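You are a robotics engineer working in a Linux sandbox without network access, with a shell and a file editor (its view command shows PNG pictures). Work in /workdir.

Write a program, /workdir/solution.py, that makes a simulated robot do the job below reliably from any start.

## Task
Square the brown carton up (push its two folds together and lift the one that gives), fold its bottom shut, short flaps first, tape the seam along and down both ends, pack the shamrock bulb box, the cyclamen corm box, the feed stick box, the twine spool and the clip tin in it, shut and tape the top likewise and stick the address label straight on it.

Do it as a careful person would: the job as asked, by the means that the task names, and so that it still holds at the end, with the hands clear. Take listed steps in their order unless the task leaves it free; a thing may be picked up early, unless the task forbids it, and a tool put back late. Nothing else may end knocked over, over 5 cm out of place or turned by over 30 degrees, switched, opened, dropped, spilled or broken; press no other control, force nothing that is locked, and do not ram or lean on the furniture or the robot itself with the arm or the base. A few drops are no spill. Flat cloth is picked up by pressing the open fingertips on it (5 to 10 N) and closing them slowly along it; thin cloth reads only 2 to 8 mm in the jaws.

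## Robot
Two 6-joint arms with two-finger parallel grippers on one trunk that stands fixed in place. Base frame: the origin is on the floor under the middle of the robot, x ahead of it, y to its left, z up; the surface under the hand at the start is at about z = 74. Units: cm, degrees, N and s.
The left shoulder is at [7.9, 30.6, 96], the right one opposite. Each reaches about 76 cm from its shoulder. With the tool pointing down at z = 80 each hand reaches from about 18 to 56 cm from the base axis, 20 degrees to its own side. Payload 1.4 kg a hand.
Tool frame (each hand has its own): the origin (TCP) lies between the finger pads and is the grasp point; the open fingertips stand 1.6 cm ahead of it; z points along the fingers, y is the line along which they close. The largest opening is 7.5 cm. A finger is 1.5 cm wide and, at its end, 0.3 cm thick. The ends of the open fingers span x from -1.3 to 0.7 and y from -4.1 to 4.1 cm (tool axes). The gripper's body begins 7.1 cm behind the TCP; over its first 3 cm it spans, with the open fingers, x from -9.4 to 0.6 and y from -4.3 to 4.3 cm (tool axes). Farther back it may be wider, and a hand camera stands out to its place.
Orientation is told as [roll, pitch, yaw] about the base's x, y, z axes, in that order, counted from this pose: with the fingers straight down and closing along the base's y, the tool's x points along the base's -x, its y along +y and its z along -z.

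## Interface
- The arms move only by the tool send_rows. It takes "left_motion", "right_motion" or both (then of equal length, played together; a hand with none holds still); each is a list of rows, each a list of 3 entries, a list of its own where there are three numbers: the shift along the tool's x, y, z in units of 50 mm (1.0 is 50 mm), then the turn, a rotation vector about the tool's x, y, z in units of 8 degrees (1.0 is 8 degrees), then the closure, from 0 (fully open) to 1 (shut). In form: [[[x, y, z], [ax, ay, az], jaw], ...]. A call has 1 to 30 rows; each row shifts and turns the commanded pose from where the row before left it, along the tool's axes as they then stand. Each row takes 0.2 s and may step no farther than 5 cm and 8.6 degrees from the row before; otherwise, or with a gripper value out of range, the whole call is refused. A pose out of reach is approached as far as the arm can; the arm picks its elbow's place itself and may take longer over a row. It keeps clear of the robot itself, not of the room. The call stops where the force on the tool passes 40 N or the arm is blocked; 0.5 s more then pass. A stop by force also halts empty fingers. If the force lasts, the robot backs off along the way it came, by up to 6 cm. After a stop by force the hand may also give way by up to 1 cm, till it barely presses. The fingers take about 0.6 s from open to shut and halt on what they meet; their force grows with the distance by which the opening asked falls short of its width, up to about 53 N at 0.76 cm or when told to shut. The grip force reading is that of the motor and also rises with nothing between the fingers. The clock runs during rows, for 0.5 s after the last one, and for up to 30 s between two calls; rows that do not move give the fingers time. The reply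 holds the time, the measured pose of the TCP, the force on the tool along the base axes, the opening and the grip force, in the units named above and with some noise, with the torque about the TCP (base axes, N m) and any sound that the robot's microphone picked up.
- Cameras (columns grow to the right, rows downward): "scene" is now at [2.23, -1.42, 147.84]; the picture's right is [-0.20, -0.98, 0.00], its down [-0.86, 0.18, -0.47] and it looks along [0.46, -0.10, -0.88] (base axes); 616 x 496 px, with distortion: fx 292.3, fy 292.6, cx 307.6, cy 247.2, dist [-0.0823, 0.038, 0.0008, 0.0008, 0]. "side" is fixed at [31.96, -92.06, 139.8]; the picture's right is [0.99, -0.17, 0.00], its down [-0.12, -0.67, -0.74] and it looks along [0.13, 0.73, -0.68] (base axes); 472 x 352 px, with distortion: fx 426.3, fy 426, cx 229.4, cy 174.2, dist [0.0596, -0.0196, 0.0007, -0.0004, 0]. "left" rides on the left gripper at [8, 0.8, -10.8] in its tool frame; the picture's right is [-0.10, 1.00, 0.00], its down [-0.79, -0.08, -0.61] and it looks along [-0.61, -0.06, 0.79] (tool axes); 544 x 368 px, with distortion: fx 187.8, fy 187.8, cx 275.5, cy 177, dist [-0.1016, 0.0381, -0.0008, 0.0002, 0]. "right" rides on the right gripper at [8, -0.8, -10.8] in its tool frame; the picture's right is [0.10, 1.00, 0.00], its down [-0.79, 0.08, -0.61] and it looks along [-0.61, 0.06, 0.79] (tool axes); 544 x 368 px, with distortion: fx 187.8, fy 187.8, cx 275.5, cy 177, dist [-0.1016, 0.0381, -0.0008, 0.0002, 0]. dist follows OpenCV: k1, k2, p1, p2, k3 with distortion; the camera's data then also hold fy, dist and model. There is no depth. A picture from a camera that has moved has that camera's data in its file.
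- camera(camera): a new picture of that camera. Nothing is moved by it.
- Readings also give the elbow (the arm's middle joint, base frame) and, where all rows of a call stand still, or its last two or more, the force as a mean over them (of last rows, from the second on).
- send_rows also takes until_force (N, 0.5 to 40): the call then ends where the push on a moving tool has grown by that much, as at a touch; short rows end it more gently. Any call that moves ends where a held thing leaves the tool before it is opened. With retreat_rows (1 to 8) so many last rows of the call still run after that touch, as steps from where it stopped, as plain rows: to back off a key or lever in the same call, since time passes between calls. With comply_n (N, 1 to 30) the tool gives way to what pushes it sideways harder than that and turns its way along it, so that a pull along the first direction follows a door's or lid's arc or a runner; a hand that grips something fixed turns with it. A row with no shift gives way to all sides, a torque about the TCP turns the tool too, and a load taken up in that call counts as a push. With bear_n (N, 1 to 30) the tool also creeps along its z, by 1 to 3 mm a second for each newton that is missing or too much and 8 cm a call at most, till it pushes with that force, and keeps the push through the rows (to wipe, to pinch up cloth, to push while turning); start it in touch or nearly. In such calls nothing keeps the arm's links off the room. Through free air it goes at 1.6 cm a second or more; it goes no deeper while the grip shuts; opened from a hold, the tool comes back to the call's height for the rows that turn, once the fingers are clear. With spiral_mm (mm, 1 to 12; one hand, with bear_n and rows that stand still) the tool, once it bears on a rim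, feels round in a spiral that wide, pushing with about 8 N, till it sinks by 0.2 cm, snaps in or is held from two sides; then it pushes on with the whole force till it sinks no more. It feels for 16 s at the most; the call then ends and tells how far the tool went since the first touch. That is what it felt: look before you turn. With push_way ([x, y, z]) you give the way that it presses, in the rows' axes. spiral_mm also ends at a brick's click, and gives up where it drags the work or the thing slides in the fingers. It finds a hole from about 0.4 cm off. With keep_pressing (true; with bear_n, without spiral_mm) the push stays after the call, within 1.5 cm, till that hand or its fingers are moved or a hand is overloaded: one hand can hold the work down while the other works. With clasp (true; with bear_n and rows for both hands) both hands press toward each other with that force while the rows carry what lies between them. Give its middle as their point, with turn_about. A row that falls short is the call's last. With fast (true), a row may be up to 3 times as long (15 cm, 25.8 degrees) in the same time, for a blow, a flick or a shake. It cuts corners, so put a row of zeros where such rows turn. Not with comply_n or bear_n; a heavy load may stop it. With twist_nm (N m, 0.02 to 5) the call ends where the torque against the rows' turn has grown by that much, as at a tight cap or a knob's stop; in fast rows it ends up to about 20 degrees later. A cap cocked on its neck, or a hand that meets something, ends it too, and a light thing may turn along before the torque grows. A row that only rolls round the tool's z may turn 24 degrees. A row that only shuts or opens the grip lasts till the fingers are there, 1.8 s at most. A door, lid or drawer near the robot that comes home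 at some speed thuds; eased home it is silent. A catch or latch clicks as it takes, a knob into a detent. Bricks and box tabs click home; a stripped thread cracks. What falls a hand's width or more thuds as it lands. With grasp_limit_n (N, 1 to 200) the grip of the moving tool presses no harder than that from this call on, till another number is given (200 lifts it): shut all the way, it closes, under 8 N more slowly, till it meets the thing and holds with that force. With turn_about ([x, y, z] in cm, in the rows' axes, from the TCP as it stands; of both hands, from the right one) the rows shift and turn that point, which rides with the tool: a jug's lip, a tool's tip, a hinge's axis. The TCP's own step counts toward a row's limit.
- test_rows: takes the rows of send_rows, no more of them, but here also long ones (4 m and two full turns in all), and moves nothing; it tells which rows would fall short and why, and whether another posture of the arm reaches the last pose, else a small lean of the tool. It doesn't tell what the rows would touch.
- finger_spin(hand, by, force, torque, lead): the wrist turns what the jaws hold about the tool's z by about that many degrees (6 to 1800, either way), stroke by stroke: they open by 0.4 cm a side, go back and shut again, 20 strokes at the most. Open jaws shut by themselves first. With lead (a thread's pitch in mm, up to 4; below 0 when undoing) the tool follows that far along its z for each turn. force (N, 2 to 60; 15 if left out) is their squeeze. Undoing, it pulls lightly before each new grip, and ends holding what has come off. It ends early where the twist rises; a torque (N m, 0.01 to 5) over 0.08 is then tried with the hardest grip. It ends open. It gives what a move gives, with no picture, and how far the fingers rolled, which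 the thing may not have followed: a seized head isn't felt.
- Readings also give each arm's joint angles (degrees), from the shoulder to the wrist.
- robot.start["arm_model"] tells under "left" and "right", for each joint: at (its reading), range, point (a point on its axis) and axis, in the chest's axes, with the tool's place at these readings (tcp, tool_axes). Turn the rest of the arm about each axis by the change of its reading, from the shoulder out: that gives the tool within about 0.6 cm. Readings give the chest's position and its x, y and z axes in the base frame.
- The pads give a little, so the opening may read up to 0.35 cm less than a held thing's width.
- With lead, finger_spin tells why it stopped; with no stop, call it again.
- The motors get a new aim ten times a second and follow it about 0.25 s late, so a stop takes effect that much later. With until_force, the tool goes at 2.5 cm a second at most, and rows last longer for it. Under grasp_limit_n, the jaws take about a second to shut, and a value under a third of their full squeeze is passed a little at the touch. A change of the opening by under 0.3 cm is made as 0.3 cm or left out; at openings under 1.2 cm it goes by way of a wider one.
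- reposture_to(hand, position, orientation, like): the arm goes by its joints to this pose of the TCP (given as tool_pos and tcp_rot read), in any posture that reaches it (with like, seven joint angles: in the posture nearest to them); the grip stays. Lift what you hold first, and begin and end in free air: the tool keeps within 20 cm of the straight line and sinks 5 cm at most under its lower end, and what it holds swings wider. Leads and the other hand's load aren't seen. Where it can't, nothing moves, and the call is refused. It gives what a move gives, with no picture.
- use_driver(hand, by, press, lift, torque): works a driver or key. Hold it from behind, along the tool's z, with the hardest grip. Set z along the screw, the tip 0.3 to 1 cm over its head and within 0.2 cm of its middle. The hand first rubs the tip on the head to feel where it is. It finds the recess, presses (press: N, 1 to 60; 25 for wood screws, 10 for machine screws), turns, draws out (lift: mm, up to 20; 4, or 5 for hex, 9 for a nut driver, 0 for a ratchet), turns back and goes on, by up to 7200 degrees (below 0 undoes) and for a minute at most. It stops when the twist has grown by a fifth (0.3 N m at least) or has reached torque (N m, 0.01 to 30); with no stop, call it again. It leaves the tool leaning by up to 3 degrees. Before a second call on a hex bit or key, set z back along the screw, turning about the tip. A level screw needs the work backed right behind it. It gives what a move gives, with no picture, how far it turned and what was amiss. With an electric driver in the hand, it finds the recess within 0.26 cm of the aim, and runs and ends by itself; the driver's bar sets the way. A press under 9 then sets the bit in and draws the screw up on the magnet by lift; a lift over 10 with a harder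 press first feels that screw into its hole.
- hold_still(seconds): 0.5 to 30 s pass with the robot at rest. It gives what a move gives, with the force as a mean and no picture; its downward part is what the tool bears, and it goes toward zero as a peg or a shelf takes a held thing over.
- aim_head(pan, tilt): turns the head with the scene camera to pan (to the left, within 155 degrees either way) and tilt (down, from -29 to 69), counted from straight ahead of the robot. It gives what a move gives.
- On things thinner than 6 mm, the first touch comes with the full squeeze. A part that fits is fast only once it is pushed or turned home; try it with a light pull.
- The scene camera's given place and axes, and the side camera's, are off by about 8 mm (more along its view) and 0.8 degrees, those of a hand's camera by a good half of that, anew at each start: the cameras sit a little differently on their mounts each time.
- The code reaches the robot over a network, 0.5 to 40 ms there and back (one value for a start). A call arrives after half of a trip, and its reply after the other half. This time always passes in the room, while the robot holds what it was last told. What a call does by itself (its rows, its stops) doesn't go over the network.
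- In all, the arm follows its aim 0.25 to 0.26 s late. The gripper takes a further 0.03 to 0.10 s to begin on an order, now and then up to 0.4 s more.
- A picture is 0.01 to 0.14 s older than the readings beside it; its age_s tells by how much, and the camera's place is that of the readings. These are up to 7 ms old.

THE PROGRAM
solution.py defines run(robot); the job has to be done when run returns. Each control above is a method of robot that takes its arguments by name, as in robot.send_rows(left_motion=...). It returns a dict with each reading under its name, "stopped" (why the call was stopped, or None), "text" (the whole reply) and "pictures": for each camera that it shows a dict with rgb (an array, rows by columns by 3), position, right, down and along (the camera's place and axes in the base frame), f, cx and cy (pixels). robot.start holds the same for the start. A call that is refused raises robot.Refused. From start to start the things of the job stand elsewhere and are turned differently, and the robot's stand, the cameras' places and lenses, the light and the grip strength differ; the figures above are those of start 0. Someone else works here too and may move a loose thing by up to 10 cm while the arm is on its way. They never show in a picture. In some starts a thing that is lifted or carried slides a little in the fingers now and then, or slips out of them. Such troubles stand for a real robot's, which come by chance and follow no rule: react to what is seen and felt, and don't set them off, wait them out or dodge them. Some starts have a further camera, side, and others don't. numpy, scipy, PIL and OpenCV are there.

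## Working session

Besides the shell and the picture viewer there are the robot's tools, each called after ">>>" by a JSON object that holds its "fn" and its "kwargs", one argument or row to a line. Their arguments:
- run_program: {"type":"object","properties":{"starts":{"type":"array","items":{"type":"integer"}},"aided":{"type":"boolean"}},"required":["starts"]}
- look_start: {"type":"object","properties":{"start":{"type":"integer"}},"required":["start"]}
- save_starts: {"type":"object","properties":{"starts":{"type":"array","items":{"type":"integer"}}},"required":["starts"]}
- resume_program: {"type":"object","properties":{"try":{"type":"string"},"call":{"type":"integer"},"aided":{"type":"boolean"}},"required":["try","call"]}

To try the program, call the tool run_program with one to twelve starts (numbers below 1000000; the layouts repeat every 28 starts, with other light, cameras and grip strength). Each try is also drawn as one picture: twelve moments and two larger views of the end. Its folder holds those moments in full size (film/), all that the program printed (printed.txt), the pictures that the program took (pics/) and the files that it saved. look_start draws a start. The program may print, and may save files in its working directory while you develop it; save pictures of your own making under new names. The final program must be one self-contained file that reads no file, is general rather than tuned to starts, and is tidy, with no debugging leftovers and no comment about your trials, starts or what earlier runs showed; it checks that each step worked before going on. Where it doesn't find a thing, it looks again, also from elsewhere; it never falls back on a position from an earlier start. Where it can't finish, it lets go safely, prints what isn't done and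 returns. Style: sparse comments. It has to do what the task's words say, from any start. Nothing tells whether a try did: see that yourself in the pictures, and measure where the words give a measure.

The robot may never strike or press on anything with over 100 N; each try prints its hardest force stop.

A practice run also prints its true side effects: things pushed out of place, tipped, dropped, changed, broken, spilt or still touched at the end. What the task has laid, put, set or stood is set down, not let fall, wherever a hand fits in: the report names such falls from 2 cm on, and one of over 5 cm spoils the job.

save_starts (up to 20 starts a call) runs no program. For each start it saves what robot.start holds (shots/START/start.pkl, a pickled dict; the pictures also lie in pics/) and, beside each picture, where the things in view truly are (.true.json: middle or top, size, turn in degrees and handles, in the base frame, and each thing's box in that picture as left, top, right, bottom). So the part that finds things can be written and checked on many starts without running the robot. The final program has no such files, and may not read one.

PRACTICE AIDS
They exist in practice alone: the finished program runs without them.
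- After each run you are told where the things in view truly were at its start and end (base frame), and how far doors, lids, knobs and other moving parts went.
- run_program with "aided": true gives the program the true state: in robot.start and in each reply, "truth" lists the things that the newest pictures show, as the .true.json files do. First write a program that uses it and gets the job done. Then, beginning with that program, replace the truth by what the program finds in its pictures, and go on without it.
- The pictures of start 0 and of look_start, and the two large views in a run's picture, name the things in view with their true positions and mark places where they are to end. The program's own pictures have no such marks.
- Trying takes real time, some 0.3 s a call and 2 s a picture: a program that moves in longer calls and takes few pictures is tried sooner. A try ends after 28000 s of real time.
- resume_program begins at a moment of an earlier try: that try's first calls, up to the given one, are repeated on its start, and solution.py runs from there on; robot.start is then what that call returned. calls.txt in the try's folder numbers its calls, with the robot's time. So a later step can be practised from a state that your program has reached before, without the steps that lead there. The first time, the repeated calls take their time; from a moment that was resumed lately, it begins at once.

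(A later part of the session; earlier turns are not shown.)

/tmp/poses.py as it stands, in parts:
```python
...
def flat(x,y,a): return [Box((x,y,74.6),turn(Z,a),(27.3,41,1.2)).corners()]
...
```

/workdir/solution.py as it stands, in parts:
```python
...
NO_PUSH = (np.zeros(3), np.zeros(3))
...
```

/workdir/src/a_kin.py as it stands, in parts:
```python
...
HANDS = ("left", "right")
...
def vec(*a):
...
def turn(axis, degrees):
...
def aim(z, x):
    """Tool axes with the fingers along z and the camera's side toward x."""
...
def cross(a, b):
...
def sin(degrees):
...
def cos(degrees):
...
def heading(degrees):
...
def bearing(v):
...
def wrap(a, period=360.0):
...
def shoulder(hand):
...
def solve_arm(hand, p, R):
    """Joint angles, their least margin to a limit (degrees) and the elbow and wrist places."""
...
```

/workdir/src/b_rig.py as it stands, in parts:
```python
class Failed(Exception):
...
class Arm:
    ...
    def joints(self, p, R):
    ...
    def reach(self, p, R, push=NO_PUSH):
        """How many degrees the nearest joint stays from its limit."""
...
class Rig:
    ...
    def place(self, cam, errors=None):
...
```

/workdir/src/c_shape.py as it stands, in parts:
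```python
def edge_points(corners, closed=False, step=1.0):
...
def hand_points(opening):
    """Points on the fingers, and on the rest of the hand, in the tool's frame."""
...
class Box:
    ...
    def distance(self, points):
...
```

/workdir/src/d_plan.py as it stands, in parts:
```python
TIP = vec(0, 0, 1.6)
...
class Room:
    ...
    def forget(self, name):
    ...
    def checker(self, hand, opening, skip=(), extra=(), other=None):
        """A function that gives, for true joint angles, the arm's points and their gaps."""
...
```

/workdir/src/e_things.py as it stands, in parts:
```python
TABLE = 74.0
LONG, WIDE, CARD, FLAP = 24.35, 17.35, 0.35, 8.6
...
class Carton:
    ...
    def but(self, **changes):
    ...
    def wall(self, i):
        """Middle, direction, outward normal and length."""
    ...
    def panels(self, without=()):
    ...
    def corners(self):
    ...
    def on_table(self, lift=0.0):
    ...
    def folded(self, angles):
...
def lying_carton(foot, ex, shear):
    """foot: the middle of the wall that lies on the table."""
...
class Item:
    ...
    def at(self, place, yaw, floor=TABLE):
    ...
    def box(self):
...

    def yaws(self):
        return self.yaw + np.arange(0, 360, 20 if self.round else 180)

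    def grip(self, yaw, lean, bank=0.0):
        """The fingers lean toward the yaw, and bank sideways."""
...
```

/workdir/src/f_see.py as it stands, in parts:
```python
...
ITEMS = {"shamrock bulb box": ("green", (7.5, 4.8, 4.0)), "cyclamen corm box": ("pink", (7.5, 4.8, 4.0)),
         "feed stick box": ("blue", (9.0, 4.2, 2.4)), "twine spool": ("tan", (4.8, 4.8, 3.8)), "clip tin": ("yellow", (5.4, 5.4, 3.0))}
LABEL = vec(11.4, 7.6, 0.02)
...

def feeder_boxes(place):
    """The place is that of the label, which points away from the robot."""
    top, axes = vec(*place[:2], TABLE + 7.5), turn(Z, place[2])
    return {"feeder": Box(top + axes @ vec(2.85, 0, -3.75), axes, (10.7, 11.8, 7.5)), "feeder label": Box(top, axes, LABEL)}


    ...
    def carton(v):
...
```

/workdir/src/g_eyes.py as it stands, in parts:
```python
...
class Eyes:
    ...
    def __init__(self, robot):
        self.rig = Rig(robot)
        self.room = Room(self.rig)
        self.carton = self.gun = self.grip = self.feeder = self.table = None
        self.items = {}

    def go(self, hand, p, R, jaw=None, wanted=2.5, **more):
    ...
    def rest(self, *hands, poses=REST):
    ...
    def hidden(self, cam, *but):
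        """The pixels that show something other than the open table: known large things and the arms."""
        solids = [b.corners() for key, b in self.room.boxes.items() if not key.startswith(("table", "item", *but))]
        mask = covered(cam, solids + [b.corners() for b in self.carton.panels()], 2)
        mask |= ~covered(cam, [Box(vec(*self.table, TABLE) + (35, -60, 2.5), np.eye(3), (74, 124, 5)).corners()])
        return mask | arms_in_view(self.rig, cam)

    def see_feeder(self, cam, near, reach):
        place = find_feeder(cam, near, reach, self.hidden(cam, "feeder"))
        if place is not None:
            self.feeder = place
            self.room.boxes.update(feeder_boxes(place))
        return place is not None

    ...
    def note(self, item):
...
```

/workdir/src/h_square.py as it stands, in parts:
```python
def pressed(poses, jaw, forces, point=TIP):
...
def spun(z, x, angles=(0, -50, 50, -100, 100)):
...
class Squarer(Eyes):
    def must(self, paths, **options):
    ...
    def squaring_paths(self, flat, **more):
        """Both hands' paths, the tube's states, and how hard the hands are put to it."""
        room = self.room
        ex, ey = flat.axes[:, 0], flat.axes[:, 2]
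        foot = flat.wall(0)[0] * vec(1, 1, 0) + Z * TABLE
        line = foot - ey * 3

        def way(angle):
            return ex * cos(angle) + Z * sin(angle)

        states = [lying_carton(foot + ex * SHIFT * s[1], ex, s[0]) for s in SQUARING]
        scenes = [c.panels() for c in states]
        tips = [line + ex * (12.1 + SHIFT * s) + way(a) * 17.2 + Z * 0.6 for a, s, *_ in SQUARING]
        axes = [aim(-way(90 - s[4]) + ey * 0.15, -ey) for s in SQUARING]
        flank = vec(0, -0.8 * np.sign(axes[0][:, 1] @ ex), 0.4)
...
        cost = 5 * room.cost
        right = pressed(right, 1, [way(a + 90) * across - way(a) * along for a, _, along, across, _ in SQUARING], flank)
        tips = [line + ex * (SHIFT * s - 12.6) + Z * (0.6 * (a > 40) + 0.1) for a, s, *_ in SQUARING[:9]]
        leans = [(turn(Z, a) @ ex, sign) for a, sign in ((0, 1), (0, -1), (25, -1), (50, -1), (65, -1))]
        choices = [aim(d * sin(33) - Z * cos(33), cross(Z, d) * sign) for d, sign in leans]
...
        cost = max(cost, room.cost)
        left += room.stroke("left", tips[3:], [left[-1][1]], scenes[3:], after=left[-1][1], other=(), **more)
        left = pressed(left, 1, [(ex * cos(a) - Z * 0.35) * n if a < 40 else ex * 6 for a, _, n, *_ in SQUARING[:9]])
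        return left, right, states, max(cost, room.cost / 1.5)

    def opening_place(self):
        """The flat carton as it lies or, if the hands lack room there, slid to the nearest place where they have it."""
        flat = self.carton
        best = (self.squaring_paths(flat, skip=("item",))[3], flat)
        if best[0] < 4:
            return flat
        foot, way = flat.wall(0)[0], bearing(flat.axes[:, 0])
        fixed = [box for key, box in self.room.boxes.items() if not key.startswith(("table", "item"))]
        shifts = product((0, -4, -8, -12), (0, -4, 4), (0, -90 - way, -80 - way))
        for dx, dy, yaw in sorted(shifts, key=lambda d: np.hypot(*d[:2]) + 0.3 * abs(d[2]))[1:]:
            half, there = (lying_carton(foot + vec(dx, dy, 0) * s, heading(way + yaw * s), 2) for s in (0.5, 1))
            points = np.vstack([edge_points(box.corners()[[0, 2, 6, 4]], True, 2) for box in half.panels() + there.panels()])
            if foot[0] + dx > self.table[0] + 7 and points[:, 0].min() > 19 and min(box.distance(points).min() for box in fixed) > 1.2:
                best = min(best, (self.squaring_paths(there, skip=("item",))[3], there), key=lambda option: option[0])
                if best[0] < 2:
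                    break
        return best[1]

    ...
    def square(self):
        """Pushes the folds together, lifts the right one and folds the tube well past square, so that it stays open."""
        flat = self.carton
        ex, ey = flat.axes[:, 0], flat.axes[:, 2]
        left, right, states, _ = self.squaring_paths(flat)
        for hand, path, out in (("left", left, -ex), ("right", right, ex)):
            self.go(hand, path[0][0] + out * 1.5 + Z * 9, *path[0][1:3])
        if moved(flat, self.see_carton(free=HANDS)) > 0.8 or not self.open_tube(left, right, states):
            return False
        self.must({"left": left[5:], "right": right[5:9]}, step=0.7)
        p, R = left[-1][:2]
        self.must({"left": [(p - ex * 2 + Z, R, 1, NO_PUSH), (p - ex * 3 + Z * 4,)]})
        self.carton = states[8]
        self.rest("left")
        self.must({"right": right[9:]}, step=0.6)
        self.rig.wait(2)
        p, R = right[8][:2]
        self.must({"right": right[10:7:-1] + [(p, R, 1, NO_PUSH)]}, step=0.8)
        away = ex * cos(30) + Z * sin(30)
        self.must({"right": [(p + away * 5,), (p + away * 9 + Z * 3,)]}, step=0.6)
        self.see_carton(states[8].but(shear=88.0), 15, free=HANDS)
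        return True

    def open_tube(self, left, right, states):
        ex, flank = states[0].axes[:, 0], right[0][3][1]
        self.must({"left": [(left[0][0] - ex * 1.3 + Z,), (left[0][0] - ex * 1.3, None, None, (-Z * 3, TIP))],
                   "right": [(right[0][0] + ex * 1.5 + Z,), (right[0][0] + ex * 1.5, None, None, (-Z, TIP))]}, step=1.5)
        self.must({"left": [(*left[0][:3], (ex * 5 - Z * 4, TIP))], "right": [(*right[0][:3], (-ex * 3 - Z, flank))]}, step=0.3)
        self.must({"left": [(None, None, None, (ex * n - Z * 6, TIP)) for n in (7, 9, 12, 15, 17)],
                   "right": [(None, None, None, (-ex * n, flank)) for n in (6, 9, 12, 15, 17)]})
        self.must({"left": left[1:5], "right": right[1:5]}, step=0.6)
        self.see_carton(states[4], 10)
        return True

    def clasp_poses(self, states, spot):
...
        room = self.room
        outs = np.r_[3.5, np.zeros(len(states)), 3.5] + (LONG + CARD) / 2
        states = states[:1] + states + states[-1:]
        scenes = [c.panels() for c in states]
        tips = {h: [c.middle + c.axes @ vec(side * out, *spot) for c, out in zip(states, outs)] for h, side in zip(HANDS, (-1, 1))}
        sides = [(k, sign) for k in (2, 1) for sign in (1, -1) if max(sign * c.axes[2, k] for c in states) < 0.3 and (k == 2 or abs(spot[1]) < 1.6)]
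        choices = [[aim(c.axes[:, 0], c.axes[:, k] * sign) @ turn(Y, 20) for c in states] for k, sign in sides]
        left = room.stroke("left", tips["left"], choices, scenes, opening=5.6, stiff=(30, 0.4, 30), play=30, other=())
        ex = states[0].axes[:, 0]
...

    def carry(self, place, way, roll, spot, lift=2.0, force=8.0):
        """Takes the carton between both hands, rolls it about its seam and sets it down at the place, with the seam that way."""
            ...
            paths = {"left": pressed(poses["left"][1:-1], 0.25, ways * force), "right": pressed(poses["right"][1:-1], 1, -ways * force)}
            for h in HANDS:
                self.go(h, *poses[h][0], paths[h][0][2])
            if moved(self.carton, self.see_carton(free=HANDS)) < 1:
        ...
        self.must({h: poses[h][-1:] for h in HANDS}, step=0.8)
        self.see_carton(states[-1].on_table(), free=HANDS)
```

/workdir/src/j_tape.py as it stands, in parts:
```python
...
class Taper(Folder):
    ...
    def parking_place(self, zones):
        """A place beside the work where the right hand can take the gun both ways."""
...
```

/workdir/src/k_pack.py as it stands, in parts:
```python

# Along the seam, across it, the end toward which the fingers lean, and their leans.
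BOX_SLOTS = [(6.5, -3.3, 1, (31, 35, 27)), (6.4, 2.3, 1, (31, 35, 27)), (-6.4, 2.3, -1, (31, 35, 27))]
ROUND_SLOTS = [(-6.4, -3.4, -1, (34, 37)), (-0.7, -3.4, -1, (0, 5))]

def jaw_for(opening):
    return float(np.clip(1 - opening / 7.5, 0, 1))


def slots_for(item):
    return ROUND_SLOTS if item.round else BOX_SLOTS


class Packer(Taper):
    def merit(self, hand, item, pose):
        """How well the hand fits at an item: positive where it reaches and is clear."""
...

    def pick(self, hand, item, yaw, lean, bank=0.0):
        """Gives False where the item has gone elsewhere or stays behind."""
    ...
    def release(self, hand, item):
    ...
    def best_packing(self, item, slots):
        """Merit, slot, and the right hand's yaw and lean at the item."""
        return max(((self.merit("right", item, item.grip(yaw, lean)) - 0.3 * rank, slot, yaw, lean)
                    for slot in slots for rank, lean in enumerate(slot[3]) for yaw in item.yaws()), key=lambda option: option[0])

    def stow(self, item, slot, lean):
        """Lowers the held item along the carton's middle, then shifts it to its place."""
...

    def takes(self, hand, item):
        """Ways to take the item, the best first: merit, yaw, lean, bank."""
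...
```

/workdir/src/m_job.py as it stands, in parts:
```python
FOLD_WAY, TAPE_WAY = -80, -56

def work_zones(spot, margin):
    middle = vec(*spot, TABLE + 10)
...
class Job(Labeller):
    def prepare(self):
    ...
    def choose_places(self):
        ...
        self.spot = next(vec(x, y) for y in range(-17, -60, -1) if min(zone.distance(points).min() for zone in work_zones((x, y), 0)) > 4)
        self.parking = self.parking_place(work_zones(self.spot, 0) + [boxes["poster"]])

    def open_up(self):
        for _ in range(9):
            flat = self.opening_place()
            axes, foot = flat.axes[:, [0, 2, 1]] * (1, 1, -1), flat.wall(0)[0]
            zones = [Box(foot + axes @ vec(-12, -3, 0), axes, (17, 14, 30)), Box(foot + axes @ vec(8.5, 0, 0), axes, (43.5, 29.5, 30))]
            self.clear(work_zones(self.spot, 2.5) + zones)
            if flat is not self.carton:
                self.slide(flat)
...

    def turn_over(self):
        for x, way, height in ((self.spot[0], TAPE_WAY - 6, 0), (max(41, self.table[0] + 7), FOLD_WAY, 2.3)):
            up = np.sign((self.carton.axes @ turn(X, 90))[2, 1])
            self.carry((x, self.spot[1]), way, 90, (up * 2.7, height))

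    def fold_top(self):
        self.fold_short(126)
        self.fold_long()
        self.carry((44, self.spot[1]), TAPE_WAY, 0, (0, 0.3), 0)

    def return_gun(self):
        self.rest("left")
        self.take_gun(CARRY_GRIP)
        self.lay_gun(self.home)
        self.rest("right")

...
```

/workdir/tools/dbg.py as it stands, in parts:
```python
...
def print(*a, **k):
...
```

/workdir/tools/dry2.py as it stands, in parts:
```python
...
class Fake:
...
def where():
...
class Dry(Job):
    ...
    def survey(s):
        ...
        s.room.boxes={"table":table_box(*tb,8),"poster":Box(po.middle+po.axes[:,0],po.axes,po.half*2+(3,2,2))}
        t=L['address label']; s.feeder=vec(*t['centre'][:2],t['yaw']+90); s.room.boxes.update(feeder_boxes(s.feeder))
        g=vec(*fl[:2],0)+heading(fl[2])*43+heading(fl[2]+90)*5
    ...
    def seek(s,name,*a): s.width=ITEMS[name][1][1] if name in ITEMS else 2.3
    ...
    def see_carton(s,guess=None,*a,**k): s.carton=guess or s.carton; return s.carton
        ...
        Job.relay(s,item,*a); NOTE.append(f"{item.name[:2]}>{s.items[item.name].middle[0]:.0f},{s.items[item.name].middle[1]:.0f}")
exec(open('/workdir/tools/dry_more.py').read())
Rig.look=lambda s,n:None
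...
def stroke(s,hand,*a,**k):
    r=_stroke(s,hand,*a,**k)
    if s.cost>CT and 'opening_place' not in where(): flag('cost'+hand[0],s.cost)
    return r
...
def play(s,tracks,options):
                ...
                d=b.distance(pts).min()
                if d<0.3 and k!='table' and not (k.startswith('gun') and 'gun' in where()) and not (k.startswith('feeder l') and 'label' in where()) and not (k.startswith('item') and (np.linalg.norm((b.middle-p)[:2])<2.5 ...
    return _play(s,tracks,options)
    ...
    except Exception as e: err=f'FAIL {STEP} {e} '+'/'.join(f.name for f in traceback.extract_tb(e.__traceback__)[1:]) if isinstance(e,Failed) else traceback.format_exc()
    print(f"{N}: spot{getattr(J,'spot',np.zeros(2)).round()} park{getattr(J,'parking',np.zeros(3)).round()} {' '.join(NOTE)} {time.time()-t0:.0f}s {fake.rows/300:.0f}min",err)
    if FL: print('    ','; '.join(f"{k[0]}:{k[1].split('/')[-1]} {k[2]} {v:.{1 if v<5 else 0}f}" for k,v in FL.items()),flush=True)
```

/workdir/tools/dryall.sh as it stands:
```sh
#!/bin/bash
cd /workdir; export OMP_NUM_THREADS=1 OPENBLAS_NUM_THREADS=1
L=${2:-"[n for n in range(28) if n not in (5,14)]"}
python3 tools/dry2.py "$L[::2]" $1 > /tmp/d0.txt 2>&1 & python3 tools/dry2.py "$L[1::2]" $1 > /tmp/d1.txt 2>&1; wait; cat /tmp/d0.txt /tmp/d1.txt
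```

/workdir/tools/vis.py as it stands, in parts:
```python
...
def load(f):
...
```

```bash
cd /workdir && python3 - <<'E'
s=open('src/f_see.py').read()
s=s.replace('''def feeder_boxes(place):
    """The place is that of the label, which points away from the robot."""
    top, axes = vec(*place[:2], TABLE + 7.5), turn(Z, place[2])
    return {"feeder": Box(top + axes @ vec(2.85, 0, -3.75), axes, (10.7, 11.8, 7.5)), "feeder label": Box(top, axes, LABEL)}
''','''def feeder_boxes(place, under=0.0):
    """The place is that of the label, which points away from the robot."""
    top, axes = vec(*place[:2], TABLE + 7.5), turn(Z, place[2])
    return {"feeder": Box(top + axes @ vec(2.85, 0, -3.75), axes, (10.7, 11.8, 7.5)), "feeder label": Box(top - Z * under / 2, axes, LABEL + Z * under)}
''')
open('src/f_see.py','w').write(s)
s=open('src/g_eyes.py').read()
s=s.replace("update(feeder_boxes(place))","update(feeder_boxes(place, 7.5))").replace('("table", "item", *but)','("table", "item", "feeder label", *but)')
open('src/g_eyes.py','w').write(s)
s=open('tools/dry2.py').read().replace("feeder_boxes(s.feeder)","feeder_boxes(s.feeder,7.5)"); open('tools/dry2.py','w').write(s)

s=open('src/k_pack.py').read()
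a=s.index("    def merit"); b=s.index("    def pick")
s=s[:a]+'''    def fit(self, hand, item):
        """A function that tells how well the hand fits at the item: positive where it reaches and is clear."""
        arm = self.rig.arms[hand]
        gaps = self.room.checker(hand, min(7.5, item.size[1] + 2.2), ("table", "item " + item.name), self.carton.panels(), ())
        overhead = self.room.boxes["feeder label"].distance(item.rim()).min()

        def merit(yaw, lean, bank=0.0):
            p, R = item.grip(yaw, lean, bank)
            spare = min(arm.reach(p + Z * up, R) for up in (0, 5)) - 8
            return spare if spare < 0 else min(spare / 5, 2.5, gaps(arm.joints(p, R))[1].min() - 0.4, 3 * overhead - 1)
        return merit

'''+s[b:]
a=s.index("        return max(((self.merit"); b=s.index("    def stow")
s=s[:a]+'''        merit = self.fit("right", item)
        options = [(merit(yaw, lean) - 0.3 * rank, slot, yaw, lean) for slot in slots for rank, lean in enumerate(slot[3]) for yaw in item.yaws()]
        return max(options, key=lambda option: option[0])

'''+s[b:]
a=s.index("    def takes")
s=s[:a]+'''    def best_take(self, item):
        """Merit, hand, yaw, lean and bank."""
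        best = (-np.inf,)
        twists = [(0, 0)] if item.round else list(product((0, 10, -10, 20, -20), (0, 12, -12)))
        for hand in HANDS:
            merit = self.fit(hand, item)
            for lean, (skew, bank), yaw in product((0, 15, 30, 40, 50), twists, item.yaws()):
                loss = abs(skew) / 16 + abs(bank) / 12 + lean / 100 + 0.3 * (hand == "right")
                if 2.5 - loss > best[0]:
                    best = max(best, (merit(yaw + skew, lean, bank) - loss, hand, yaw + skew, lean, bank))
        return best

    def neighbours(self, item):
        return [box for key, box in self.room.boxes.items() if key not in ("table", "item " + item.name)] + self.carton.panels()

    def relay(self, item, zones, slots):
        """Sets the item outside the zones and, if it can be, where the right hand packs it from."""
        _, hand, yaw, lean, bank = self.best_take(item)
        others = self.neighbours(item)
        spots = [vec(x, y, TABLE + 2) for x in np.arange(self.table[0] + 5, 62, 3) for y in np.arange(self.table[1] - 4.5, -14, -3)]
        spots = [s for s in spots if min(b.distance(s) for b in others) > 6 and all(z.distance(s) > 5 for z in zones)]
        best = (-np.inf,)
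        for rank, spot in enumerate(sorted(spots, key=lambda s: np.linalg.norm(s - shoulder("right")))):
            for to in range(-180, 180, 20):
                there = item.at(spot, to)
                merit = min(self.fit(hand, there)(to, lean, bank), 1.5) - rank / 40
                if merit + 1 > best[0] and merit > -1:
                    merit += np.clip(self.best_packing(there, slots[:1])[0], 0, 1)
                    best = max(best, (merit, there), key=lambda option: option[0])
            if best[0] > 2.4 - rank / 40:
                break
        if len(best) < 2:
            raise Failed(f"no place was found to set the {item.name}")
        self.rest(HANDS[hand == "left"])
        if self.pick(hand, item, yaw, lean, bank):
            p, R = best[1].grip(best[1].yaw, lean, bank)
            self.go(hand, p + Z * 5, R, wanted=2)
            self.must({hand: [(p - Z * 0.3,), ()]}, step=0.8)
            self.release(hand, best[1])
            self.must({hand: [(p + Z * 7,)]}, step=2)
        self.rest("right")

    def drag(self, item):
        """Draws an item that cannot be gripped to a better place, under a fingertip. Gives False if there is no way."""
        others = self.neighbours(item)
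        now = np.array([box.distance(item.rim()).min() for box in others])
        for far, way in product((5, 8, 12, 16), sorted(range(-180, 180, 20), key=lambda a: -abs(a))):
            there = item.at(item.middle + heading(way) * far, item.yaw)
            swept = np.vstack([item.rim() + heading(way) * s for s in np.arange(1, far + 0.5)])
            if self.room.boxes["table"].distance(swept * (1, 1, 0) + Z * (TABLE - 4)).max() > -1.5:
                continue
            if any(box.distance(swept).min() < min(gap, 1.5) for box, gap in zip(others, now)) or self.best_take(there)[0] < 1:
                continue
            for hand in HANDS:
                tips = [at.middle + Z * item.size[2] / 2 - heading(way) * 0.5 for at in (item, there)]
                out = heading(bearing(item.middle - shoulder(hand)))
                choices = [R for lean in (35, 55) for R in spun(out * sin(lean) - Z * cos(lean), -Z, (0, 90, -90))]
                start, end = self.room.stroke(hand, tips, choices, [self.carton.panels()] * 2, stiff=(0.6, 0.6, 0.3), wanted=1.5, skip=("item " + item.name,), other=())
                if self.room.cost < 3:
                    self.rest(HANDS[hand == "left"])
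                    self.go(hand, start[0] + Z * 4, start[1], 1, 1.5)
                    push = (heading(way) * 2 - Z * 5, TIP)
                    self.must({hand: [start, (*start, 1, (-Z * 5, TIP)), (*start, 1, push), end, (*end, 1, NO_PUSH), (end[0] + Z * 4,)]}, step=0.7)
                    self.note(there)
                    self.rest(hand)
                    self.seek(item.name, partial(self.see_item, item.name), there.middle, far + 3)
                    return True
        return False

    def shift_one(self, names, zones, free):
        """Moves the easiest of these items; where none can be had, one that lies next to them."""
        takes = sorted(((min(self.best_take(self.items[name])[0], 1) - self.items[name].middle[0] / 500, name) for name in names), reverse=True)
        merit, name = takes[0]
        if merit < 0.2:
            if any(self.drag(self.items[name]) for _, name in takes):
                return
            beside = [i for i in self.items.values() if i.name not in self.packed and np.linalg.norm(i.middle - self.items[name].middle) < 16]
            zones = zones + [Box(self.items[name].middle, np.eye(3), (20, 20, 20))]
            name = max(beside, key=lambda i: self.best_take(i)[0]).name
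        item = self.items[name]
        self.relay(item, zones, slots_for(item, free))

    def clear(self, zones):
        for _ in range(12):
            blocking = [name for name, item in self.items.items() if min(zone.distance(item.rim()).min() for zone in zones) < 0]
            if not blocking:
                return
            self.shift_one(blocking, zones, SLOTS)
        raise Failed("the work place could not be cleared")

    def pack(self):
        for _ in range(24):
            free = [slot for slot in SLOTS if slot not in self.packed.values()]
            waiting = [name for name in ITEMS if name not in self.packed]
            if not waiting:
                self.room.forget("item")
                return
            options = [(self.best_packing(item, slots_for(item, free)), item) for item in map(self.items.get, waiting)]
            (merit, slot, yaw, lean), item = max(options, key=lambda option: option[0][0])
            if merit < 0.3:
                self.shift_one(waiting, [], free)
                continue
            self.rest("left")
            if self.pick("right", item, yaw, lean):
                self.stow(item, slot, lean)
                self.packed[item.name] = slot
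                self.see_carton(free=HANDS)
        raise Failed("not packed: " + ", ".join(waiting))
'''
a=s.index("BOX_SLOTS ="); b=s.index("def jaw_for")
s=s[:a]+'''SLOTS = [(6.5, -3.3, 1, (31, 35, 27)), (6.4, 2.3, 1, (31, 35, 27)), (-6.4, 2.3, -1, (31, 35, 27)), (-6.4, -3.4, -1, (34, 37)), (-0.7, -3.4, -1, (0, 5))]


'''+s[b:]
s=s.replace('''def slots_for(item):
    return ROUND_SLOTS if item.round else BOX_SLOTS''','''def slots_for(item, free):
    return [slot for slot in (SLOTS[3:] if item.round else SLOTS[:3]) if slot in free]''').replace("and their leans.","and their leans: three for boxes, two for round things.")
open('src/k_pack.py','w').write(s)
s=open('src/e_things.py').read()
s=s.replace('''    def yaws(self):''','''    def rim(self):
        if self.round:
            return self.middle + np.array([heading(a) for a in range(0, 360, 30)]) * self.size[0] / 2
        return edge_points(self.box().corners()[[0, 2, 6, 4]] + Z * self.size[2] / 2, True, 1.5)

    def yaws(self):''')
open('src/e_things.py','w').write(s)
s=open('src/g_eyes.py').read().replace("self.items = {}","self.items, self.packed = {}, {}"); open('src/g_eyes.py','w').write(s)

s=open('src/h_square.py').read()
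s=s.replace('''        right = room.stroke("right", tips, [axes], scenes, point=flank, stiff=(6, 0.7, 6), other=(), **more)
        cost = 5 * room.cost
''','''        right = room.stroke("right", [tips[0] + ex * 1.5] + tips, [axes[:1] + axes], scenes[:1] + scenes, point=flank, stiff=(6, 0.7, 6), other=(), **more)
        cost, starts = 5 * room.cost, {"right": right.pop(0)}
''').replace('''        left = room.stroke("left", tips[:3], choices, scenes, stiff=(20, 20, 20), wanted=1.5, other=(), **more)
        cost = max(cost, room.cost)
''','''        left = room.stroke("left", [tips[0] - ex * 1.3] + tips[:3], choices, scenes[:1] + scenes, stiff=(20, 20, 20), wanted=1.5, other=(), **more)
        cost, starts["left"] = max(cost, room.cost), left.pop(0)
''').replace("return left, right, states, max(cost, room.cost / 1.5)","return starts, left, right, states, max(cost, room.cost / 1.5)").replace('skip=("item",))[3]','skip=("item",))[-1]')
s=s.replace('''        ex, ey = flat.axes[:, 0], flat.axes[:, 2]
        left, right, states, _ = self.squaring_paths(flat)
        for hand, path, out in (("left", left, -ex), ("right", right, ex)):
            self.go(hand, path[0][0] + out * 1.5 + Z * 9, *path[0][1:3])
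''','''        ex = flat.axes[:, 0]
        starts, left, right, states, _ = self.squaring_paths(flat)
        for hand, (p, R) in starts.items():
            self.go(hand, p + Z * 8, R, 1)
''').replace("self.open_tube(left, right, states)","self.open_tube(starts, left, right, states)").replace("def open_tube(self, left,","def open_tube(self, starts, left,")
a=s.index('        self.must({"left": [(left[0][0] - ex * 1.3 + Z,)'); b=s.index('        self.must({"left": [(*left[0][:3], (ex * 5')
s=s[:a]+'''        self.must({h: [(p + Z,), (p, R, 1, (-Z * (3 if h == "left" else 1), TIP))] for h, (p, R) in starts.items()}, step=1.5)
'''+s[b:]
s=s.replace("Both hands' paths,","Both hands' first poses and paths,")
open('src/h_square.py','w').write(s)
s=open('tools/dry_more.py').read()
s+='''
def drag(s,item):
    r=Job.drag(s,item); NOTE.append(f"drag-{item.name[:2]}{(s.items[item.name].middle-item.middle)[:2].round()}" if r else f"nodrag-{item.name[:2]}"); return r
Dry.drag=drag
'''
open('tools/dry_more.py','w').write(s)
s=open('tools/dry2.py').read().replace("'opening_place' not in where():","'opening_place' not in where() and 'drag' not in where():").replace("if d<0.3 and","if d<0.1 and"); open('tools/dry2.py','w').write(s)
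E
tools/dryall.sh 7 "[1,10,11,13,17,20,22,25,27,24,9,7]" | sed 's/park\[[^]]*\]//; s/[0-9]*min//'
```

```text
1: spot[ 44. -17.]  cy>30,26 slide[-4.  0.]0 | sh>30,4 fe>30,4 cl>30,4 drag-tw[-1.  8.] tw>30,2 25s  
     5:carry hitl shamrock 0.7; 6:drag hitl twine sp 0.4
11: spot[ 44. -17.]  sh>35,28 | sh>35,12 fe>35,12 cl>35,12 drag-cy[-5.  0.] cy>35,4 24s  
     5:carry hitl feeder l 0.5; 6:drag hitl cyclamen 0.5
17: spot[ 44. -25.]  | cl>30,-4 tw>30,-4 drag-cy[-5. -0.] cy>30,-4 25s  
     6:drag hitl cyclamen 0.5
22: spot[ 44. -26.]  drag-cy[-4. -3.] cy>42,8 | fe>30,14 sh>33,-4 cl>30,-8 37s  
     1:drag hitl cyclamen 0.5; 5:clasp_poses costl 14; 5:carry hitl shamrock 2.2; 6:go hitl shamrock 1.2
27: spot[ 46. -20.]  | fe>40,0 sh>40,4 tw>40,4 cl>40,0 drag-cy[-5.  0.] cy>40,4 23s  
     4:hold_shut reachr 4.2; 6:drag hitl cyclamen 0.5
9: spot[ 44. -17.]  sh>30,6 | cy>30,4 tw>30,4 cl>30,4 22s  
     5:go hitl feeder l 0.2; 5:carry hitl feeder l 0.3
10: spot[ 44. -26.]  nodrag-cy fe>39,16 drag-cy[-1.  8.] slide[ 5. -1.]35 | sh>33,-4 cy>30,-4 29s  
     1:drag hitl cyclamen 0.5
13: spot[ 44. -30.]  sh>35,-10 slide[-2. -0.]10 | cl>35,-10 fe>35,-6 drag-cy[-12.  -0.] cy>35,-10 29s  
     6:drag hitl cyclamen 0.5
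20: spot[ 44. -32.]  sh>30,-0 cy>42,-6 slide[-4.  4.]0 | drag-cl[-4.  3.] cl>30,-12 25s  
     2:fold_long reachr 6; 6:drag hitl clip tin 0.6
25: spot[ 44. -19.]  cl>35,0 | fe>35,4 tw>35,4 drag-sh[-5.  0.] drag-cy[-15.   5.] cy>35,4 28s  
     1:open_tube hitr gun roll 0.4; 4:hold_shut reachr 4.1; 5:carry hitl feeder l 0.3; 6:drag hitl shamrock 0.5; 6:drag hitl cyclamen 0.5
24: spot[ 44. -23.]  cy>25,28 | cl>28,-2 fe>31,-2 30s  
     5:go hitl feeder 0.3; 5:go hitl feeder l 0.3
7: spot[ 46. -19.]  cy>52,12 | sh>40,18 fe>40,4 tw>40,4 cl>40,4 26s  
```

```bash
cd /workdir && python3 - <<'E'
s=open('src/h_square.py').read()
a=s.index("    def clasp_poses"); b=s.index("    def carry")
s=s[:a]+'''    def clasp_plan(self, carton, place, way, roll, spot, lift=2.0):
        """Two left fingertips and the shut right ones on the end walls, at the same spot of each; first and last, short of them."""
        room, carton = self.room, carton.but(shear=90.0).on_table()
        yaw = wrap(way - bearing(carton.axes[:, 0]))
        states = [carton] * 2
        for s in np.linspace(0, 1, 7):
            axes = turn(Z, yaw * s) @ carton.axes @ turn(X, roll * s)
            states.append(carton.but(middle=carton.middle + (vec(*place, 0) - carton.middle) * s, axes=axes).on_table(lift))
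        states += [states[-1].on_table(-0.2), states[-1].on_table()]
        scenes = [c.panels() for c in states]
        outs = np.r_[3.5, np.zeros(len(states) - 2), 3.5] + (LONG + CARD) / 2
        tips = {h: [c.middle + c.axes @ vec(side * out, *spot) for c, out in zip(states, outs)] for h, side in zip(HANDS, (-1, 1))}
        sides = [(k, sign) for k in (2, 1) for sign in (1, -1) if max(sign * c.axes[2, k] for c in states) < 0.3 and (k == 2 or abs(spot[1]) < 1.6)]
        choices = [[aim(c.axes[:, 0], c.axes[:, k] * sign) @ turn(Y, 20) for c in states] for k, sign in sides]
        left = room.stroke("left", tips["left"], choices, scenes, opening=5.6, stiff=(30, 0.4, 30), play=30, other=())
        cost, ex = room.cost, carton.axes[:, 0]
        right = room.stroke("right", tips["right"], spun(cross(Z, ex) * 0.7 - ex - Z * 0.5, -Z), scenes, stiff=(0.6, 0.6, 0.3), other=())
        return states, {"left": left, "right": right}, cost + room.cost

'''+s[b:]
a=s.index("    def carry"); b=s.index("            for h in HANDS:\n                self.go(h, *poses")
s=s[:a]+'''    def carry(self, *plan):
        """Takes the carton between both hands, rolls it about its seam and sets it down at a place, with the seam a given way."""
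        for _ in range(3):
            states, poses, _ = self.clasp_plan(self.carton, *plan)
            squeeze = np.array([c.axes[:, 0] for c in states[1:-1]]) * 8
            paths = {"left": pressed(poses["left"][1:-1], 0.25, squeeze), "right": pressed(poses["right"][1:-1], 1, -squeeze)}
'''+s[b:]
s=s.replace("self.see_carton(states[-1].on_table(), free=HANDS)","self.see_carton(states[-1], free=HANDS)")
open('src/h_square.py','w').write(s)
s=open('src/m_job.py').read()
a=s.index("    def turn_over"); b=s.index("    def fold_top")
s=s[:a]+'''    def turn_over(self):
        """Two quarter turns, in the sense that leaves the hands more room."""
        options = []
        for roll in (90, -90):
            carton, plans, total = self.carton, [], 0
            for x, way, height in ((self.spot[0], TAPE_WAY - 6, 0), (max(41, self.table[0] + 7), FOLD_WAY, 2.3)):
                plans.append(((x, self.spot[1]), way, roll, (2.7 * np.sign((carton.axes @ turn(X, roll))[2, 1]), height)))
                states, _, cost = self.clasp_plan(carton, *plans[-1])
                carton, total = states[-1], total + cost
            options.append((total, plans))
            DBG(roll,total)
        for plan in min(options)[1]:
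            self.carry(*plan)

'''+s[b:]
open('src/m_job.py','w').write(s)
s=open('tools/dry_more.py').read()
s+='''
def DBG(*a): NOTE.append(str(np.round(a,1)))
'''
open('tools/dry_more.py','w').write(s)
E
tools/dryall.sh 6 "[1,10,11,20,22,25,24,9,4,12]" | sed 's/park\[[^]]*\]//; s/[0-9]*min//'
```

```text
1: spot[ 44. -17.]  cy>30,26 slide[-4.  0.]0 | [90.  4.] [-90.   36.7] 20s  
     5:clasp_plan costl 35; 5:carry hitl shamrock 0.7
11: spot[ 44. -17.]  sh>35,28 | [90.   6.2] [-90.   37.2] 17s  
     5:clasp_plan costl 35; 5:carry hitl feeder l 0.5
22: spot[ 44. -26.]  drag-cy[-4. -3.] cy>42,8 | [90.  18.8] [-90.   19.7] 28s  
     1:drag hitl cyclamen 0.5; 5:clasp_plan costl 16; 5:clasp_plan costl 14; 5:carry hitl shamrock 2.3
24: spot[ 44. -23.]  cy>25,28 | [90.   8.3] [-90.   36.1] 30s  
     5:clasp_plan costl 35; 5:go hitl feeder 0.3; 5:go hitl feeder l 0.3
4: spot[ 44. -17.]  cl>35,16 | [90.   2.8] [-90.   36.7] 20s  
     5:clasp_plan costl 35
10: spot[ 44. -26.]  nodrag-cy fe>39,16 drag-cy[-1.  8.] slide[ 5. -1.]35 | [90.   2.6] [-90.   19.4] 27s  
     1:drag hitl cyclamen 0.5; 5:clasp_plan costl 16
20: spot[ 44. -32.]  sh>30,-0 cy>42,-6 slide[-4.  4.]0 | [90.   2.2] [-90.   14.3] 22s  
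     2:fold_long reachr 6
25: spot[ 44. -19.]  cl>35,0 | [90.   3.5] [-90.   35.6] 20s  
     1:open_tube hitr gun roll 0.4; 4:hold_shut reachr 4.1; 5:clasp_plan costl 35; 5:carry hitl feeder l 0.3
9: spot[ 44. -17.]  sh>30,6 | [90.   4.6] [-90.   36.9] 20s  
     5:clasp_plan costl 35; 5:go hitl feeder l 0.2; 5:carry hitl feeder l 0.3
12: spot[ 46. -20.]  sh>40,26 2s  FAIL 1 no place was found to set the cyclamen corm box open_up/clear/shift_one/relay/relay
```

```bash
cd /workdir && python3 - <<'E'
s=open('src/m_job.py').read()
a=s.index("    def turn_over"); b=s.index("    def fold_top")
s=s[:a]+'''    def turn_over(self):
        up = np.sign((self.carton.axes @ turn(X, 90))[2, 1])
        self.carry(self.spot, TAPE_WAY - 6, 90, (2.7 * up, 0))
        self.carry(self.pack_spot, FOLD_WAY, 90, (2.7 * np.sign(self.carton.axes[2, 1]), 2.3))

'''.replace("(2.7 * np.sign(self.carton.axes[2, 1]), 2.3)","(2.7 * np.sign((self.carton.axes @ turn(X, 90))[2, 1]), 2.3)")+s[b:]
s=s.replace("        self.parking =","        self.pack_spot = vec(max(41, self.table[0] + 7), self.spot[1])\n        self.parking =")
open('src/m_job.py','w').write(s)
E
cat > /tmp/q4.py <<'E'
import sys; sys.argv=['x','[]']
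exec(open('/workdir/tools/dry2.py').read())
for N in [24]:
    fake=Fake(pickle.load(open(f'/workdir/shots/{N}/start.pkl','rb'))); J=Dry(fake); FL={}; NOTE=[]; STEP=0; J.prepare(); CT=99; J.room.forget('item'); J.room.forget('gun')
    c=lying_carton(vec(44,-20),heading(-56),90); c=c.but(axes=c.axes@turn(X,-90),middle=vec(*J.spot,0)).folded({0:90,1:90,2:90,3:90}).on_table(); print(c.axes.round(1),J.feeder)
    for place,way,h in ((J.spot,-62,0),(J.pack_spot,-80,2.3)):
        up=np.sign((c.axes@turn(X,90))[2,1]); st,P,cost=J.clasp_plan(c,place,way,90,(2.7*up,h)); c=st[-1]; print(up,cost)
        for (p,R),s in zip(P['left'],st):
            pts=np.vstack(hand_points(5.6)); d=np.min([J.room.boxes[k].distance(pts@R.T+p) for k in ('feeder','feeder label')],0)
            print(p.round(1),'z',R[:,2],'x',R[:,0],solve_arm('left',p,R)[0].round(),round(d.min(),1),pts[d.argmin()],'low',(pts@R.T+p)[:,2].min().round(1))
E
python3 /tmp/q4.py
```

```text
[[ 0.6 -0.8  0. ]
 [-0.8 -0.6  0. ]
 [ 0.  -0.  -1. ]] [ 52.7   3.1 -22. ]
-1.0 4.999263916342366
[37.2 -6.8 87.7] z [-0.19 -0.98 -0.01] x [-0.98  0.19 -0.  ] [-29.  58. 106. -74. -72. -89.] 1.9 [-9.4  4.5 -8.4] low 82.1
[39.2 -9.7 87.7] z [-0.23 -0.97 -0.  ] x [-0.97  0.23  0.  ] [-31.  63.  94. -67. -73. -90.] 2.1 [-9.4  4.5 -8.4] low 82.1
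[39.2 -9.7 89.7] z [-0.23 -0.97 -0.  ] x [-0.97  0.23 -0.  ] [-31.  60.  95. -65. -73. -90.] 3.9 [-9.4  4.5 -8.4] low 84.1
[39.4 -9.7 92.5] z [-0.29 -0.94 -0.2 ] x [-0.93  0.32 -0.16] [-31.  48.  84.  -2. -72. -42.] 8.5 [-3.89  5.6  -5.68] low 88.0
[39.3 -9.9 94.3] z [-0.22 -0.9  -0.38] x [-0.88  0.35 -0.32] [-33.  43.  78.  21. -61. -22.] 11.5 [ 0.7  5.6 -6. ] low 90.7
[ 39.  -10.1  94.7] z [-0.15 -0.82 -0.55] x [-0.78  0.44 -0.44] [-36.  41.  72.  33. -49.  -9.] 13.1 [ 0.7  5.6 -4.7] low 91.4
[ 38.5 -10.4  93.9] z [-0.01 -0.75 -0.67] x [-0.66  0.51 -0.55] [-40.  36.  76.  32. -35.  -3.] 13.9 [ 0.7   5.24 -3.8 ] low 90.9
[ 37.9 -10.8  91.9] z [ 0.13 -0.65 -0.75] x [-0.52  0.6  -0.61] [-46.  34.  81.  29. -21.   3.] 13.7 [ 0.7   4.17 -1.1 ] low 89.5
[ 37.2 -11.2  88.8] z [ 0.3  -0.56 -0.77] x [-0.36  0.68 -0.63] [-51.  32.  90.  19.  -7.   8.] 12.9 [ 0.7   3.81 -0.2 ] low 87.1
[ 37.2 -11.2  86.6] z [ 0.3  -0.56 -0.77] x [-0.36  0.68 -0.63] [-51.  34.  93.  15.  -7.   8.] 11.6 [ 0.7   4.53 -2.  ] low 84.9
[35.6 -8.1 86.7] z [ 0.32 -0.59 -0.74] x [-0.35  0.65 -0.67] [-50.  26. 107.   5.  -8.   9.] 11.3 [ 0.7   4.53 -2.  ] low 85.1
-1.0 2.9447489342954047
[38.3 -6.3 85.6] z [-0.16 -0.99 -0.  ] x [-0.99  0.16  0.  ] [-28.  63. 104. -76. -71. -89.] 0.0 [-9.4  4.5 -8.4] low 80.0
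[39.6 -9.4 85.6] z [ 0.11 -0.99 -0.02] x [-0.99 -0.11  0.  ] [-32.  60. 110. -78. -52. -89.] 0.8 [-9.4  4.5 -8.4] low 80.1
[39.7 -9.4 87.6] z [ 0.01 -1.   -0.01] x [-1.   -0.01 -0.  ] [-31.  58. 106. -74. -58. -89.] 1.7 [-9.4  4.5 -8.4] low 82.0
[39.2 -9.6 89.2] z [ 0.03 -0.99 -0.1 ] x [-0.97 -0.01 -0.24] [-32.  48. 110. -57. -56. -67.] 5.1 [-6.65  5.6  -5.49] low 84.2
[38.5 -9.7 90. ] z [ 0.06 -0.98 -0.18] x [-0.88  0.03 -0.47] [-34.  40. 113. -46. -52. -48.] 7.8 [-3.89  5.6  -5.68] low 85.6
[37.8 -9.9 89.8] z [ 0.09 -0.97 -0.23] x [-0.74  0.09 -0.67] [-36.  35. 116. -42. -47. -32.] 8.8 [ 0.7  5.6 -6. ] low 84.1
[37.1 -9.9 88.7] z [ 0.12 -0.96 -0.26] x [-0.54  0.15 -0.83] [-38.  33. 119. -42. -43. -17.] 8.7 [ 0.7  5.6 -6. ] low 82.1
[36.4 -9.9 86.7] z [ 0.14 -0.95 -0.27] x [-0.31  0.22 -0.93] [-40.  33. 123. -46. -39.  -2.] 8.5 [ 0.7  5.6 -6. ] low 79.8
[35.9 -9.8 84. ] z [ 0.17 -0.94 -0.28] x [-0.05  0.28 -0.96] [-43.  36. 127. -53. -35.  12.] 8.1 [ 0.7  5.6 -6. ] low 77.4
[35.9 -9.8 81.9] z [ 0.16 -0.93 -0.33] x [-0.06  0.33 -0.94] [-43.  39. 126. -51. -34.  14.] 7.5 [ 0.7  5.6 -6. ] low 76.0
[35.3 -6.4 82.1] z [ 0.16 -0.93 -0.33] x [-0.06  0.33 -0.94] [-40.  35. 133. -53. -37.  16.] 6.6 [ 0.7   5.6  -5.35] low 76.2
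```

```bash
cd /workdir && python3 - <<'E'
s=open('src/m_job.py').read()
a=s.index("def work_zones"); b=s.index("    def open_up")
s=s[:a]+'''def zone(spot, way, s, t, length, width):
    axes = turn(Z, way)
    return Box(vec(*spot[:2], TABLE) + axes @ vec(s, t, 0), axes, (length, width, 60))


def work_zones(spot):
    return [zone(spot, FOLD_WAY, 0, 0, 24.7, 27.6), zone(spot, TAPE_WAY, 0, 0, 24.7, 18)]


class Job(Labeller):
    def prepare(self):
        self.survey()
        boxes = self.room.boxes
        points = np.vstack([edge_points(boxes[key].corners()[[0, 2, 6, 4]], True) for key in ("feeder", "feeder label")])

        def beside_feeder(x, first, zones):
            return next(vec(x, y) for y in np.arange(first, -90, -1) if min(z.distance(points).min() for z in zones((x, y))) > 4)

        self.spot = beside_feeder(max(43.5, self.table[0] + 11), -17, work_zones)
        self.pack_spot = beside_feeder(max(41, self.table[0] + 7), self.spot[1], lambda at: [zone(at, -90, -18, 0, 13, 8)])
        self.parking = self.parking_place(work_zones(self.spot) + work_zones(self.pack_spot) + [boxes["poster"]])

    def needed_room(self, flat):
        """Where the carton and the left hand come down to the items' height."""
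        foot, way = flat.wall(0)[0], bearing(flat.axes[:, 0])
        return [zone(foot, way, -12, -3, 14, 11), zone(foot, way, 8.5, 0, 40, 26), zone(self.pack_spot, FOLD_WAY, -21, -2.7, 18, 5),
                *work_zones(self.spot), *work_zones(self.pack_spot)]

'''+s[b:]
a=s.index("            axes, foot = flat.axes"); b=s.index("            if flat is not self")
s=s[:a]+"            self.clear(self.needed_room(flat))\n"+s[b:]
a=s.index("        up = np.sign"); b=s.index("    def fold_top")
s=s[:a]+'''        for way, height in ((TAPE_WAY - 6, 0), (FOLD_WAY, 2.3)):
            upward = np.sign((self.carton.axes @ turn(X, 90))[2, 1])
            self.carry(self.pack_spot, way, 90, (2.7 * upward, height))

'''+s[b:]
open('src/m_job.py','w').write(s)
s=open('src/k_pack.py').read()
s=s.replace('''min(b.distance(s) for b in others) > 6 and all(z.distance(s) > 5 for z in zones)]''','''min(box.distance(s) for box in others + zones) > 4.5]''')
s=s.replace('''                merit = min(self.fit(hand, there)(to, lean, bank), 1.5) - rank / 40
''','''                rim = there.rim()
                gap = min(box.distance(rim).min() for box in others + zones)
                if gap < 2.5:
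                    continue
                merit = min(self.fit(hand, there)(to, lean, bank), 1.5, gap / 2.5) - rank / 40
''').replace("zone.distance(item.rim()).min() for zone in zones) < 0]","zone.distance(item.rim()).min() for zone in zones) < 1.7]").replace("np.eye(3), (20, 20, 20))]","np.eye(3), (16, 16, 16))]")
open('src/k_pack.py','w').write(s)
s=open('tools/dry2.py').read().replace("spot{getattr(J,'spot',np.zeros(2)).round()} park{getattr(J,'parking',np.zeros(3)).round()}","y{J.spot[1]:.0f},{J.pack_spot[1]:.0f}").replace("(k.startswith('item') and (","(k.startswith('item') and (where().endswith('drag') or ").replace(" {fake.rows/300:.0f}min",""); open('tools/dry2.py','w').write(s)
E
tools/dryall.sh 99
```

```text
0: y-26,-26 tw>35,12 cy>35,20 | fe>35,-4 sh>35,-4 cl>35,-4 39s 
2: y-20,-20 cy>43,8 tw>40,20 | cy>40,2 fe>40,2 sh>40,2 cl>40,2 37s 
     4:hold_shut reachr 4.2
4: y-17,-17 cl>35,20 | fe>35,4 sh>35,4 cy>35,4 tw>35,4 39s 
7: y-19,-19 fe>46,12 cy>58,16 | sh>40,4 tw>40,4 cl>40,4 cy>40,4 38s 
9: y-17,-22 sh>30,16 | cy>33,0 tw>30,-2 cl>30,0 32s 
11: y-17,-24 sh>35,30 | sh>35,-2 fe>35,-2 cl>35,-2 drag-cy[-5.  0.] 45s 
13: y-31,-31 tw>35,6 sh>44,-4 slide[-2. -0.]10 | cl>35,-10 fe>35,-10 drag-cy[-12.  -0.] cy>35,-10 41s 
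     2:fold_long reachr 4.0
16: y-21,-27 cy>33,30 | cy>33,-6 sh>33,-6 cl>30,-8 39s 
     4:go reachr 4.0
18: y-18,-18 sh>40,20 | tw>40,6 cy>40,6 fe>40,2 cl>40,2 36s 
20: y-32,-37 sh>30,-0 cy>30,12 slide[-4.  4.]0 | drag-cl[-4.  3.] cl>30,-12 41s 
     2:fold_long reachr 6
22: y-26,-32 drag-cy[-4. -3.] cy>30,26 | fe>33,-10 sh>30,-8 cl>30,-14 39s 
24: y-24,-29 sh>25,6 cy>46,18 | cl>28,-8 fe>28,-6 35s 
26: y-17,-22 sh>30,14 fe>42,18 | tw>30,-0 cy>33,-0 cl>30,-4 32s 
1: y-17,-17 sh>30,20 cy>30,32 slide[-4.  0.]0 | cy>30,4 fe>30,4 cl>30,4 drag-tw[-1.  8.] tw>30,2 39s 
3: y-19,-19 cy>40,18 | tw>40,4 fe>40,4 sh>40,6 cl>40,4 39s 
6: y-28,-28 sh>30,8 cy>30,20 | cl>30,-10 37s 
     5:clasp_plan costl 20
8: y-17,-17 fe>47,18 slide[-2. -1.]-13 | cy>35,6 sh>35,6 cl>35,2 34s 
10: y-26,-32 cl>36,4 sh>30,22 drag-cy[-6. -5.] cy>42,22 slide[ 5. -1.]35 | cy>30,-8 41s 
12: y-20,-20 sh>40,26 2s FAIL 1 no place was found to set the cyclamen corm box open_up/clear/shift_one/relay/relay
15: y-17,-17 sh>35,18 slide[-1. -1.]22 | fe>35,6 cy>35,6 tw>35,2 45s 
17: y-26,-26 sh>30,10 | cl>30,-4 tw>30,-8 drag-cy[-5. -0.] cy>30,-4 38s 
19: y-17,-17 tw>35,20 | sh>35,6 cy>35,6 fe>35,6 cl>35,2 36s 
21: y-17,-17 fe>35,18 slide[ 3. -1.]21 | cy>35,4 cl>35,4 39s 
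     1:open_tube hitl shamrock 0.3
23: y-17,-17 cy>30,20 | sh>30,4 tw>30,4 cl>30,4 32s 
25: y-20,-20 cl>35,16 | fe>35,0 tw>35,0 drag-sh[-5.  0.] drag-cy[-15.   5.] cy>35,0 40s 
     1:open_tube hitr gun roll 0.4; 4:hold_shut reachr 4.0
27: y-20,-20 | fe>40,0 sh>40,4 tw>40,4 cl>40,0 drag-cy[-5.  0.] cy>40,4 29s 
     4:hold_shut reachr 4.2; 4:go reachr 4.0
```

```bash
cd /workdir && python3 - <<'E'
s=open('src/k_pack.py').read()
s=s.replace("np.arange(self.table[0] + 5, 62, 3) for y in np.arange(self.table[1] - 4.5, -14, -3)]","np.arange(self.table[0] + 4, 66, 2.5) for y in np.arange(self.table[1] - 4, -18, -2.5)]")
s=s.replace("others + zones) > 4.5]","others + zones) > 4.2]").replace("if gap < 2.5:","if gap < 2.1 or self.room.boxes[\"table\"].distance(rim * (1, 1, 0) + Z * (TABLE - 4)).max() > -0.5:").replace("rank / 40","rank / 60")
open('src/k_pack.py','w').write(s)
s=open('tools/dry_more.py').read()
s+='''
_cp=Job.clasp_plan
def cp(s,*a):
    r=_cp(s,*a)
    if r[2]>12 and V:
        for p,R in r[1]['left']: print(p.round(1),R[:,2],solve_arm('left',p,R)[0].round(),s.room.gap('left',p,R,5.6,other=()).round(1))
    return r
Dry.clasp_plan=cp
'''
open('tools/dry_more.py','w').write(s)
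E
tools/dryall.sh "7 -v" "[12,6]"
```

```text
12: y-20,-20 sh>42,26 cy>49,1 | sh>42,8 fe>42,8 tw>39,4 drag-cy[-5. -0.] 27s 
     4:hold_shut reachr 4.2
[ 35.9 -11.4  85.6] [-0.22 -0.97 -0.  ] [-35.  65.  98. -73. -68. -90.] 2.0
[ 37.8 -14.5  85.5] [-0.36 -0.93  0.  ] [-36.  73.  78. -61. -75. -91.] 1.9
[ 37.8 -14.5  87.6] [-0.36 -0.93  0.  ] [-36.  69.  80. -59. -75. -90.] 3.9
[ 37.8 -14.7  89.4] [-0.42 -0.89 -0.2 ] [-37.  61.  66.   9. -74. -36.] 6.9
[ 37.6 -15.   90.3] [-0.39 -0.83 -0.39] [-39.  60.  53.  37. -64. -12.] 9.1
[ 37.2 -15.1  90.3] [-0.29 -0.79 -0.53] [-41.  55.  58.  38. -52.  -3.] 10.3
[ 36.7 -15.2  89.2] [-0.16 -0.77 -0.62] [-45.  47.  70.  29. -41.   4.] 10.3
[ 36.4 -15.4  87.5] [-0.08 -0.61 -0.79] [-49.  51.  60.  42. -27.  16.] 9.6
[ 36.  -15.4  84.9] [ 0.1  -0.57 -0.82] [-54.  46.  75.  27. -15.  22.] 8.2
[ 36.  -15.4  82.7] [ 0.1  -0.57 -0.82] [-54.  47.  77.  23. -15.  22.] 6.8
[ 35.4 -11.7  82.7] [ 0.12 -0.71 -0.7 ] [-50.  36. 102.  -0. -21.  22.] 4.6
6: y-28,-28 sh>29,8 cy>44,-6 | cl>29,-9 24s 
     5:clasp_plan costl 19
```

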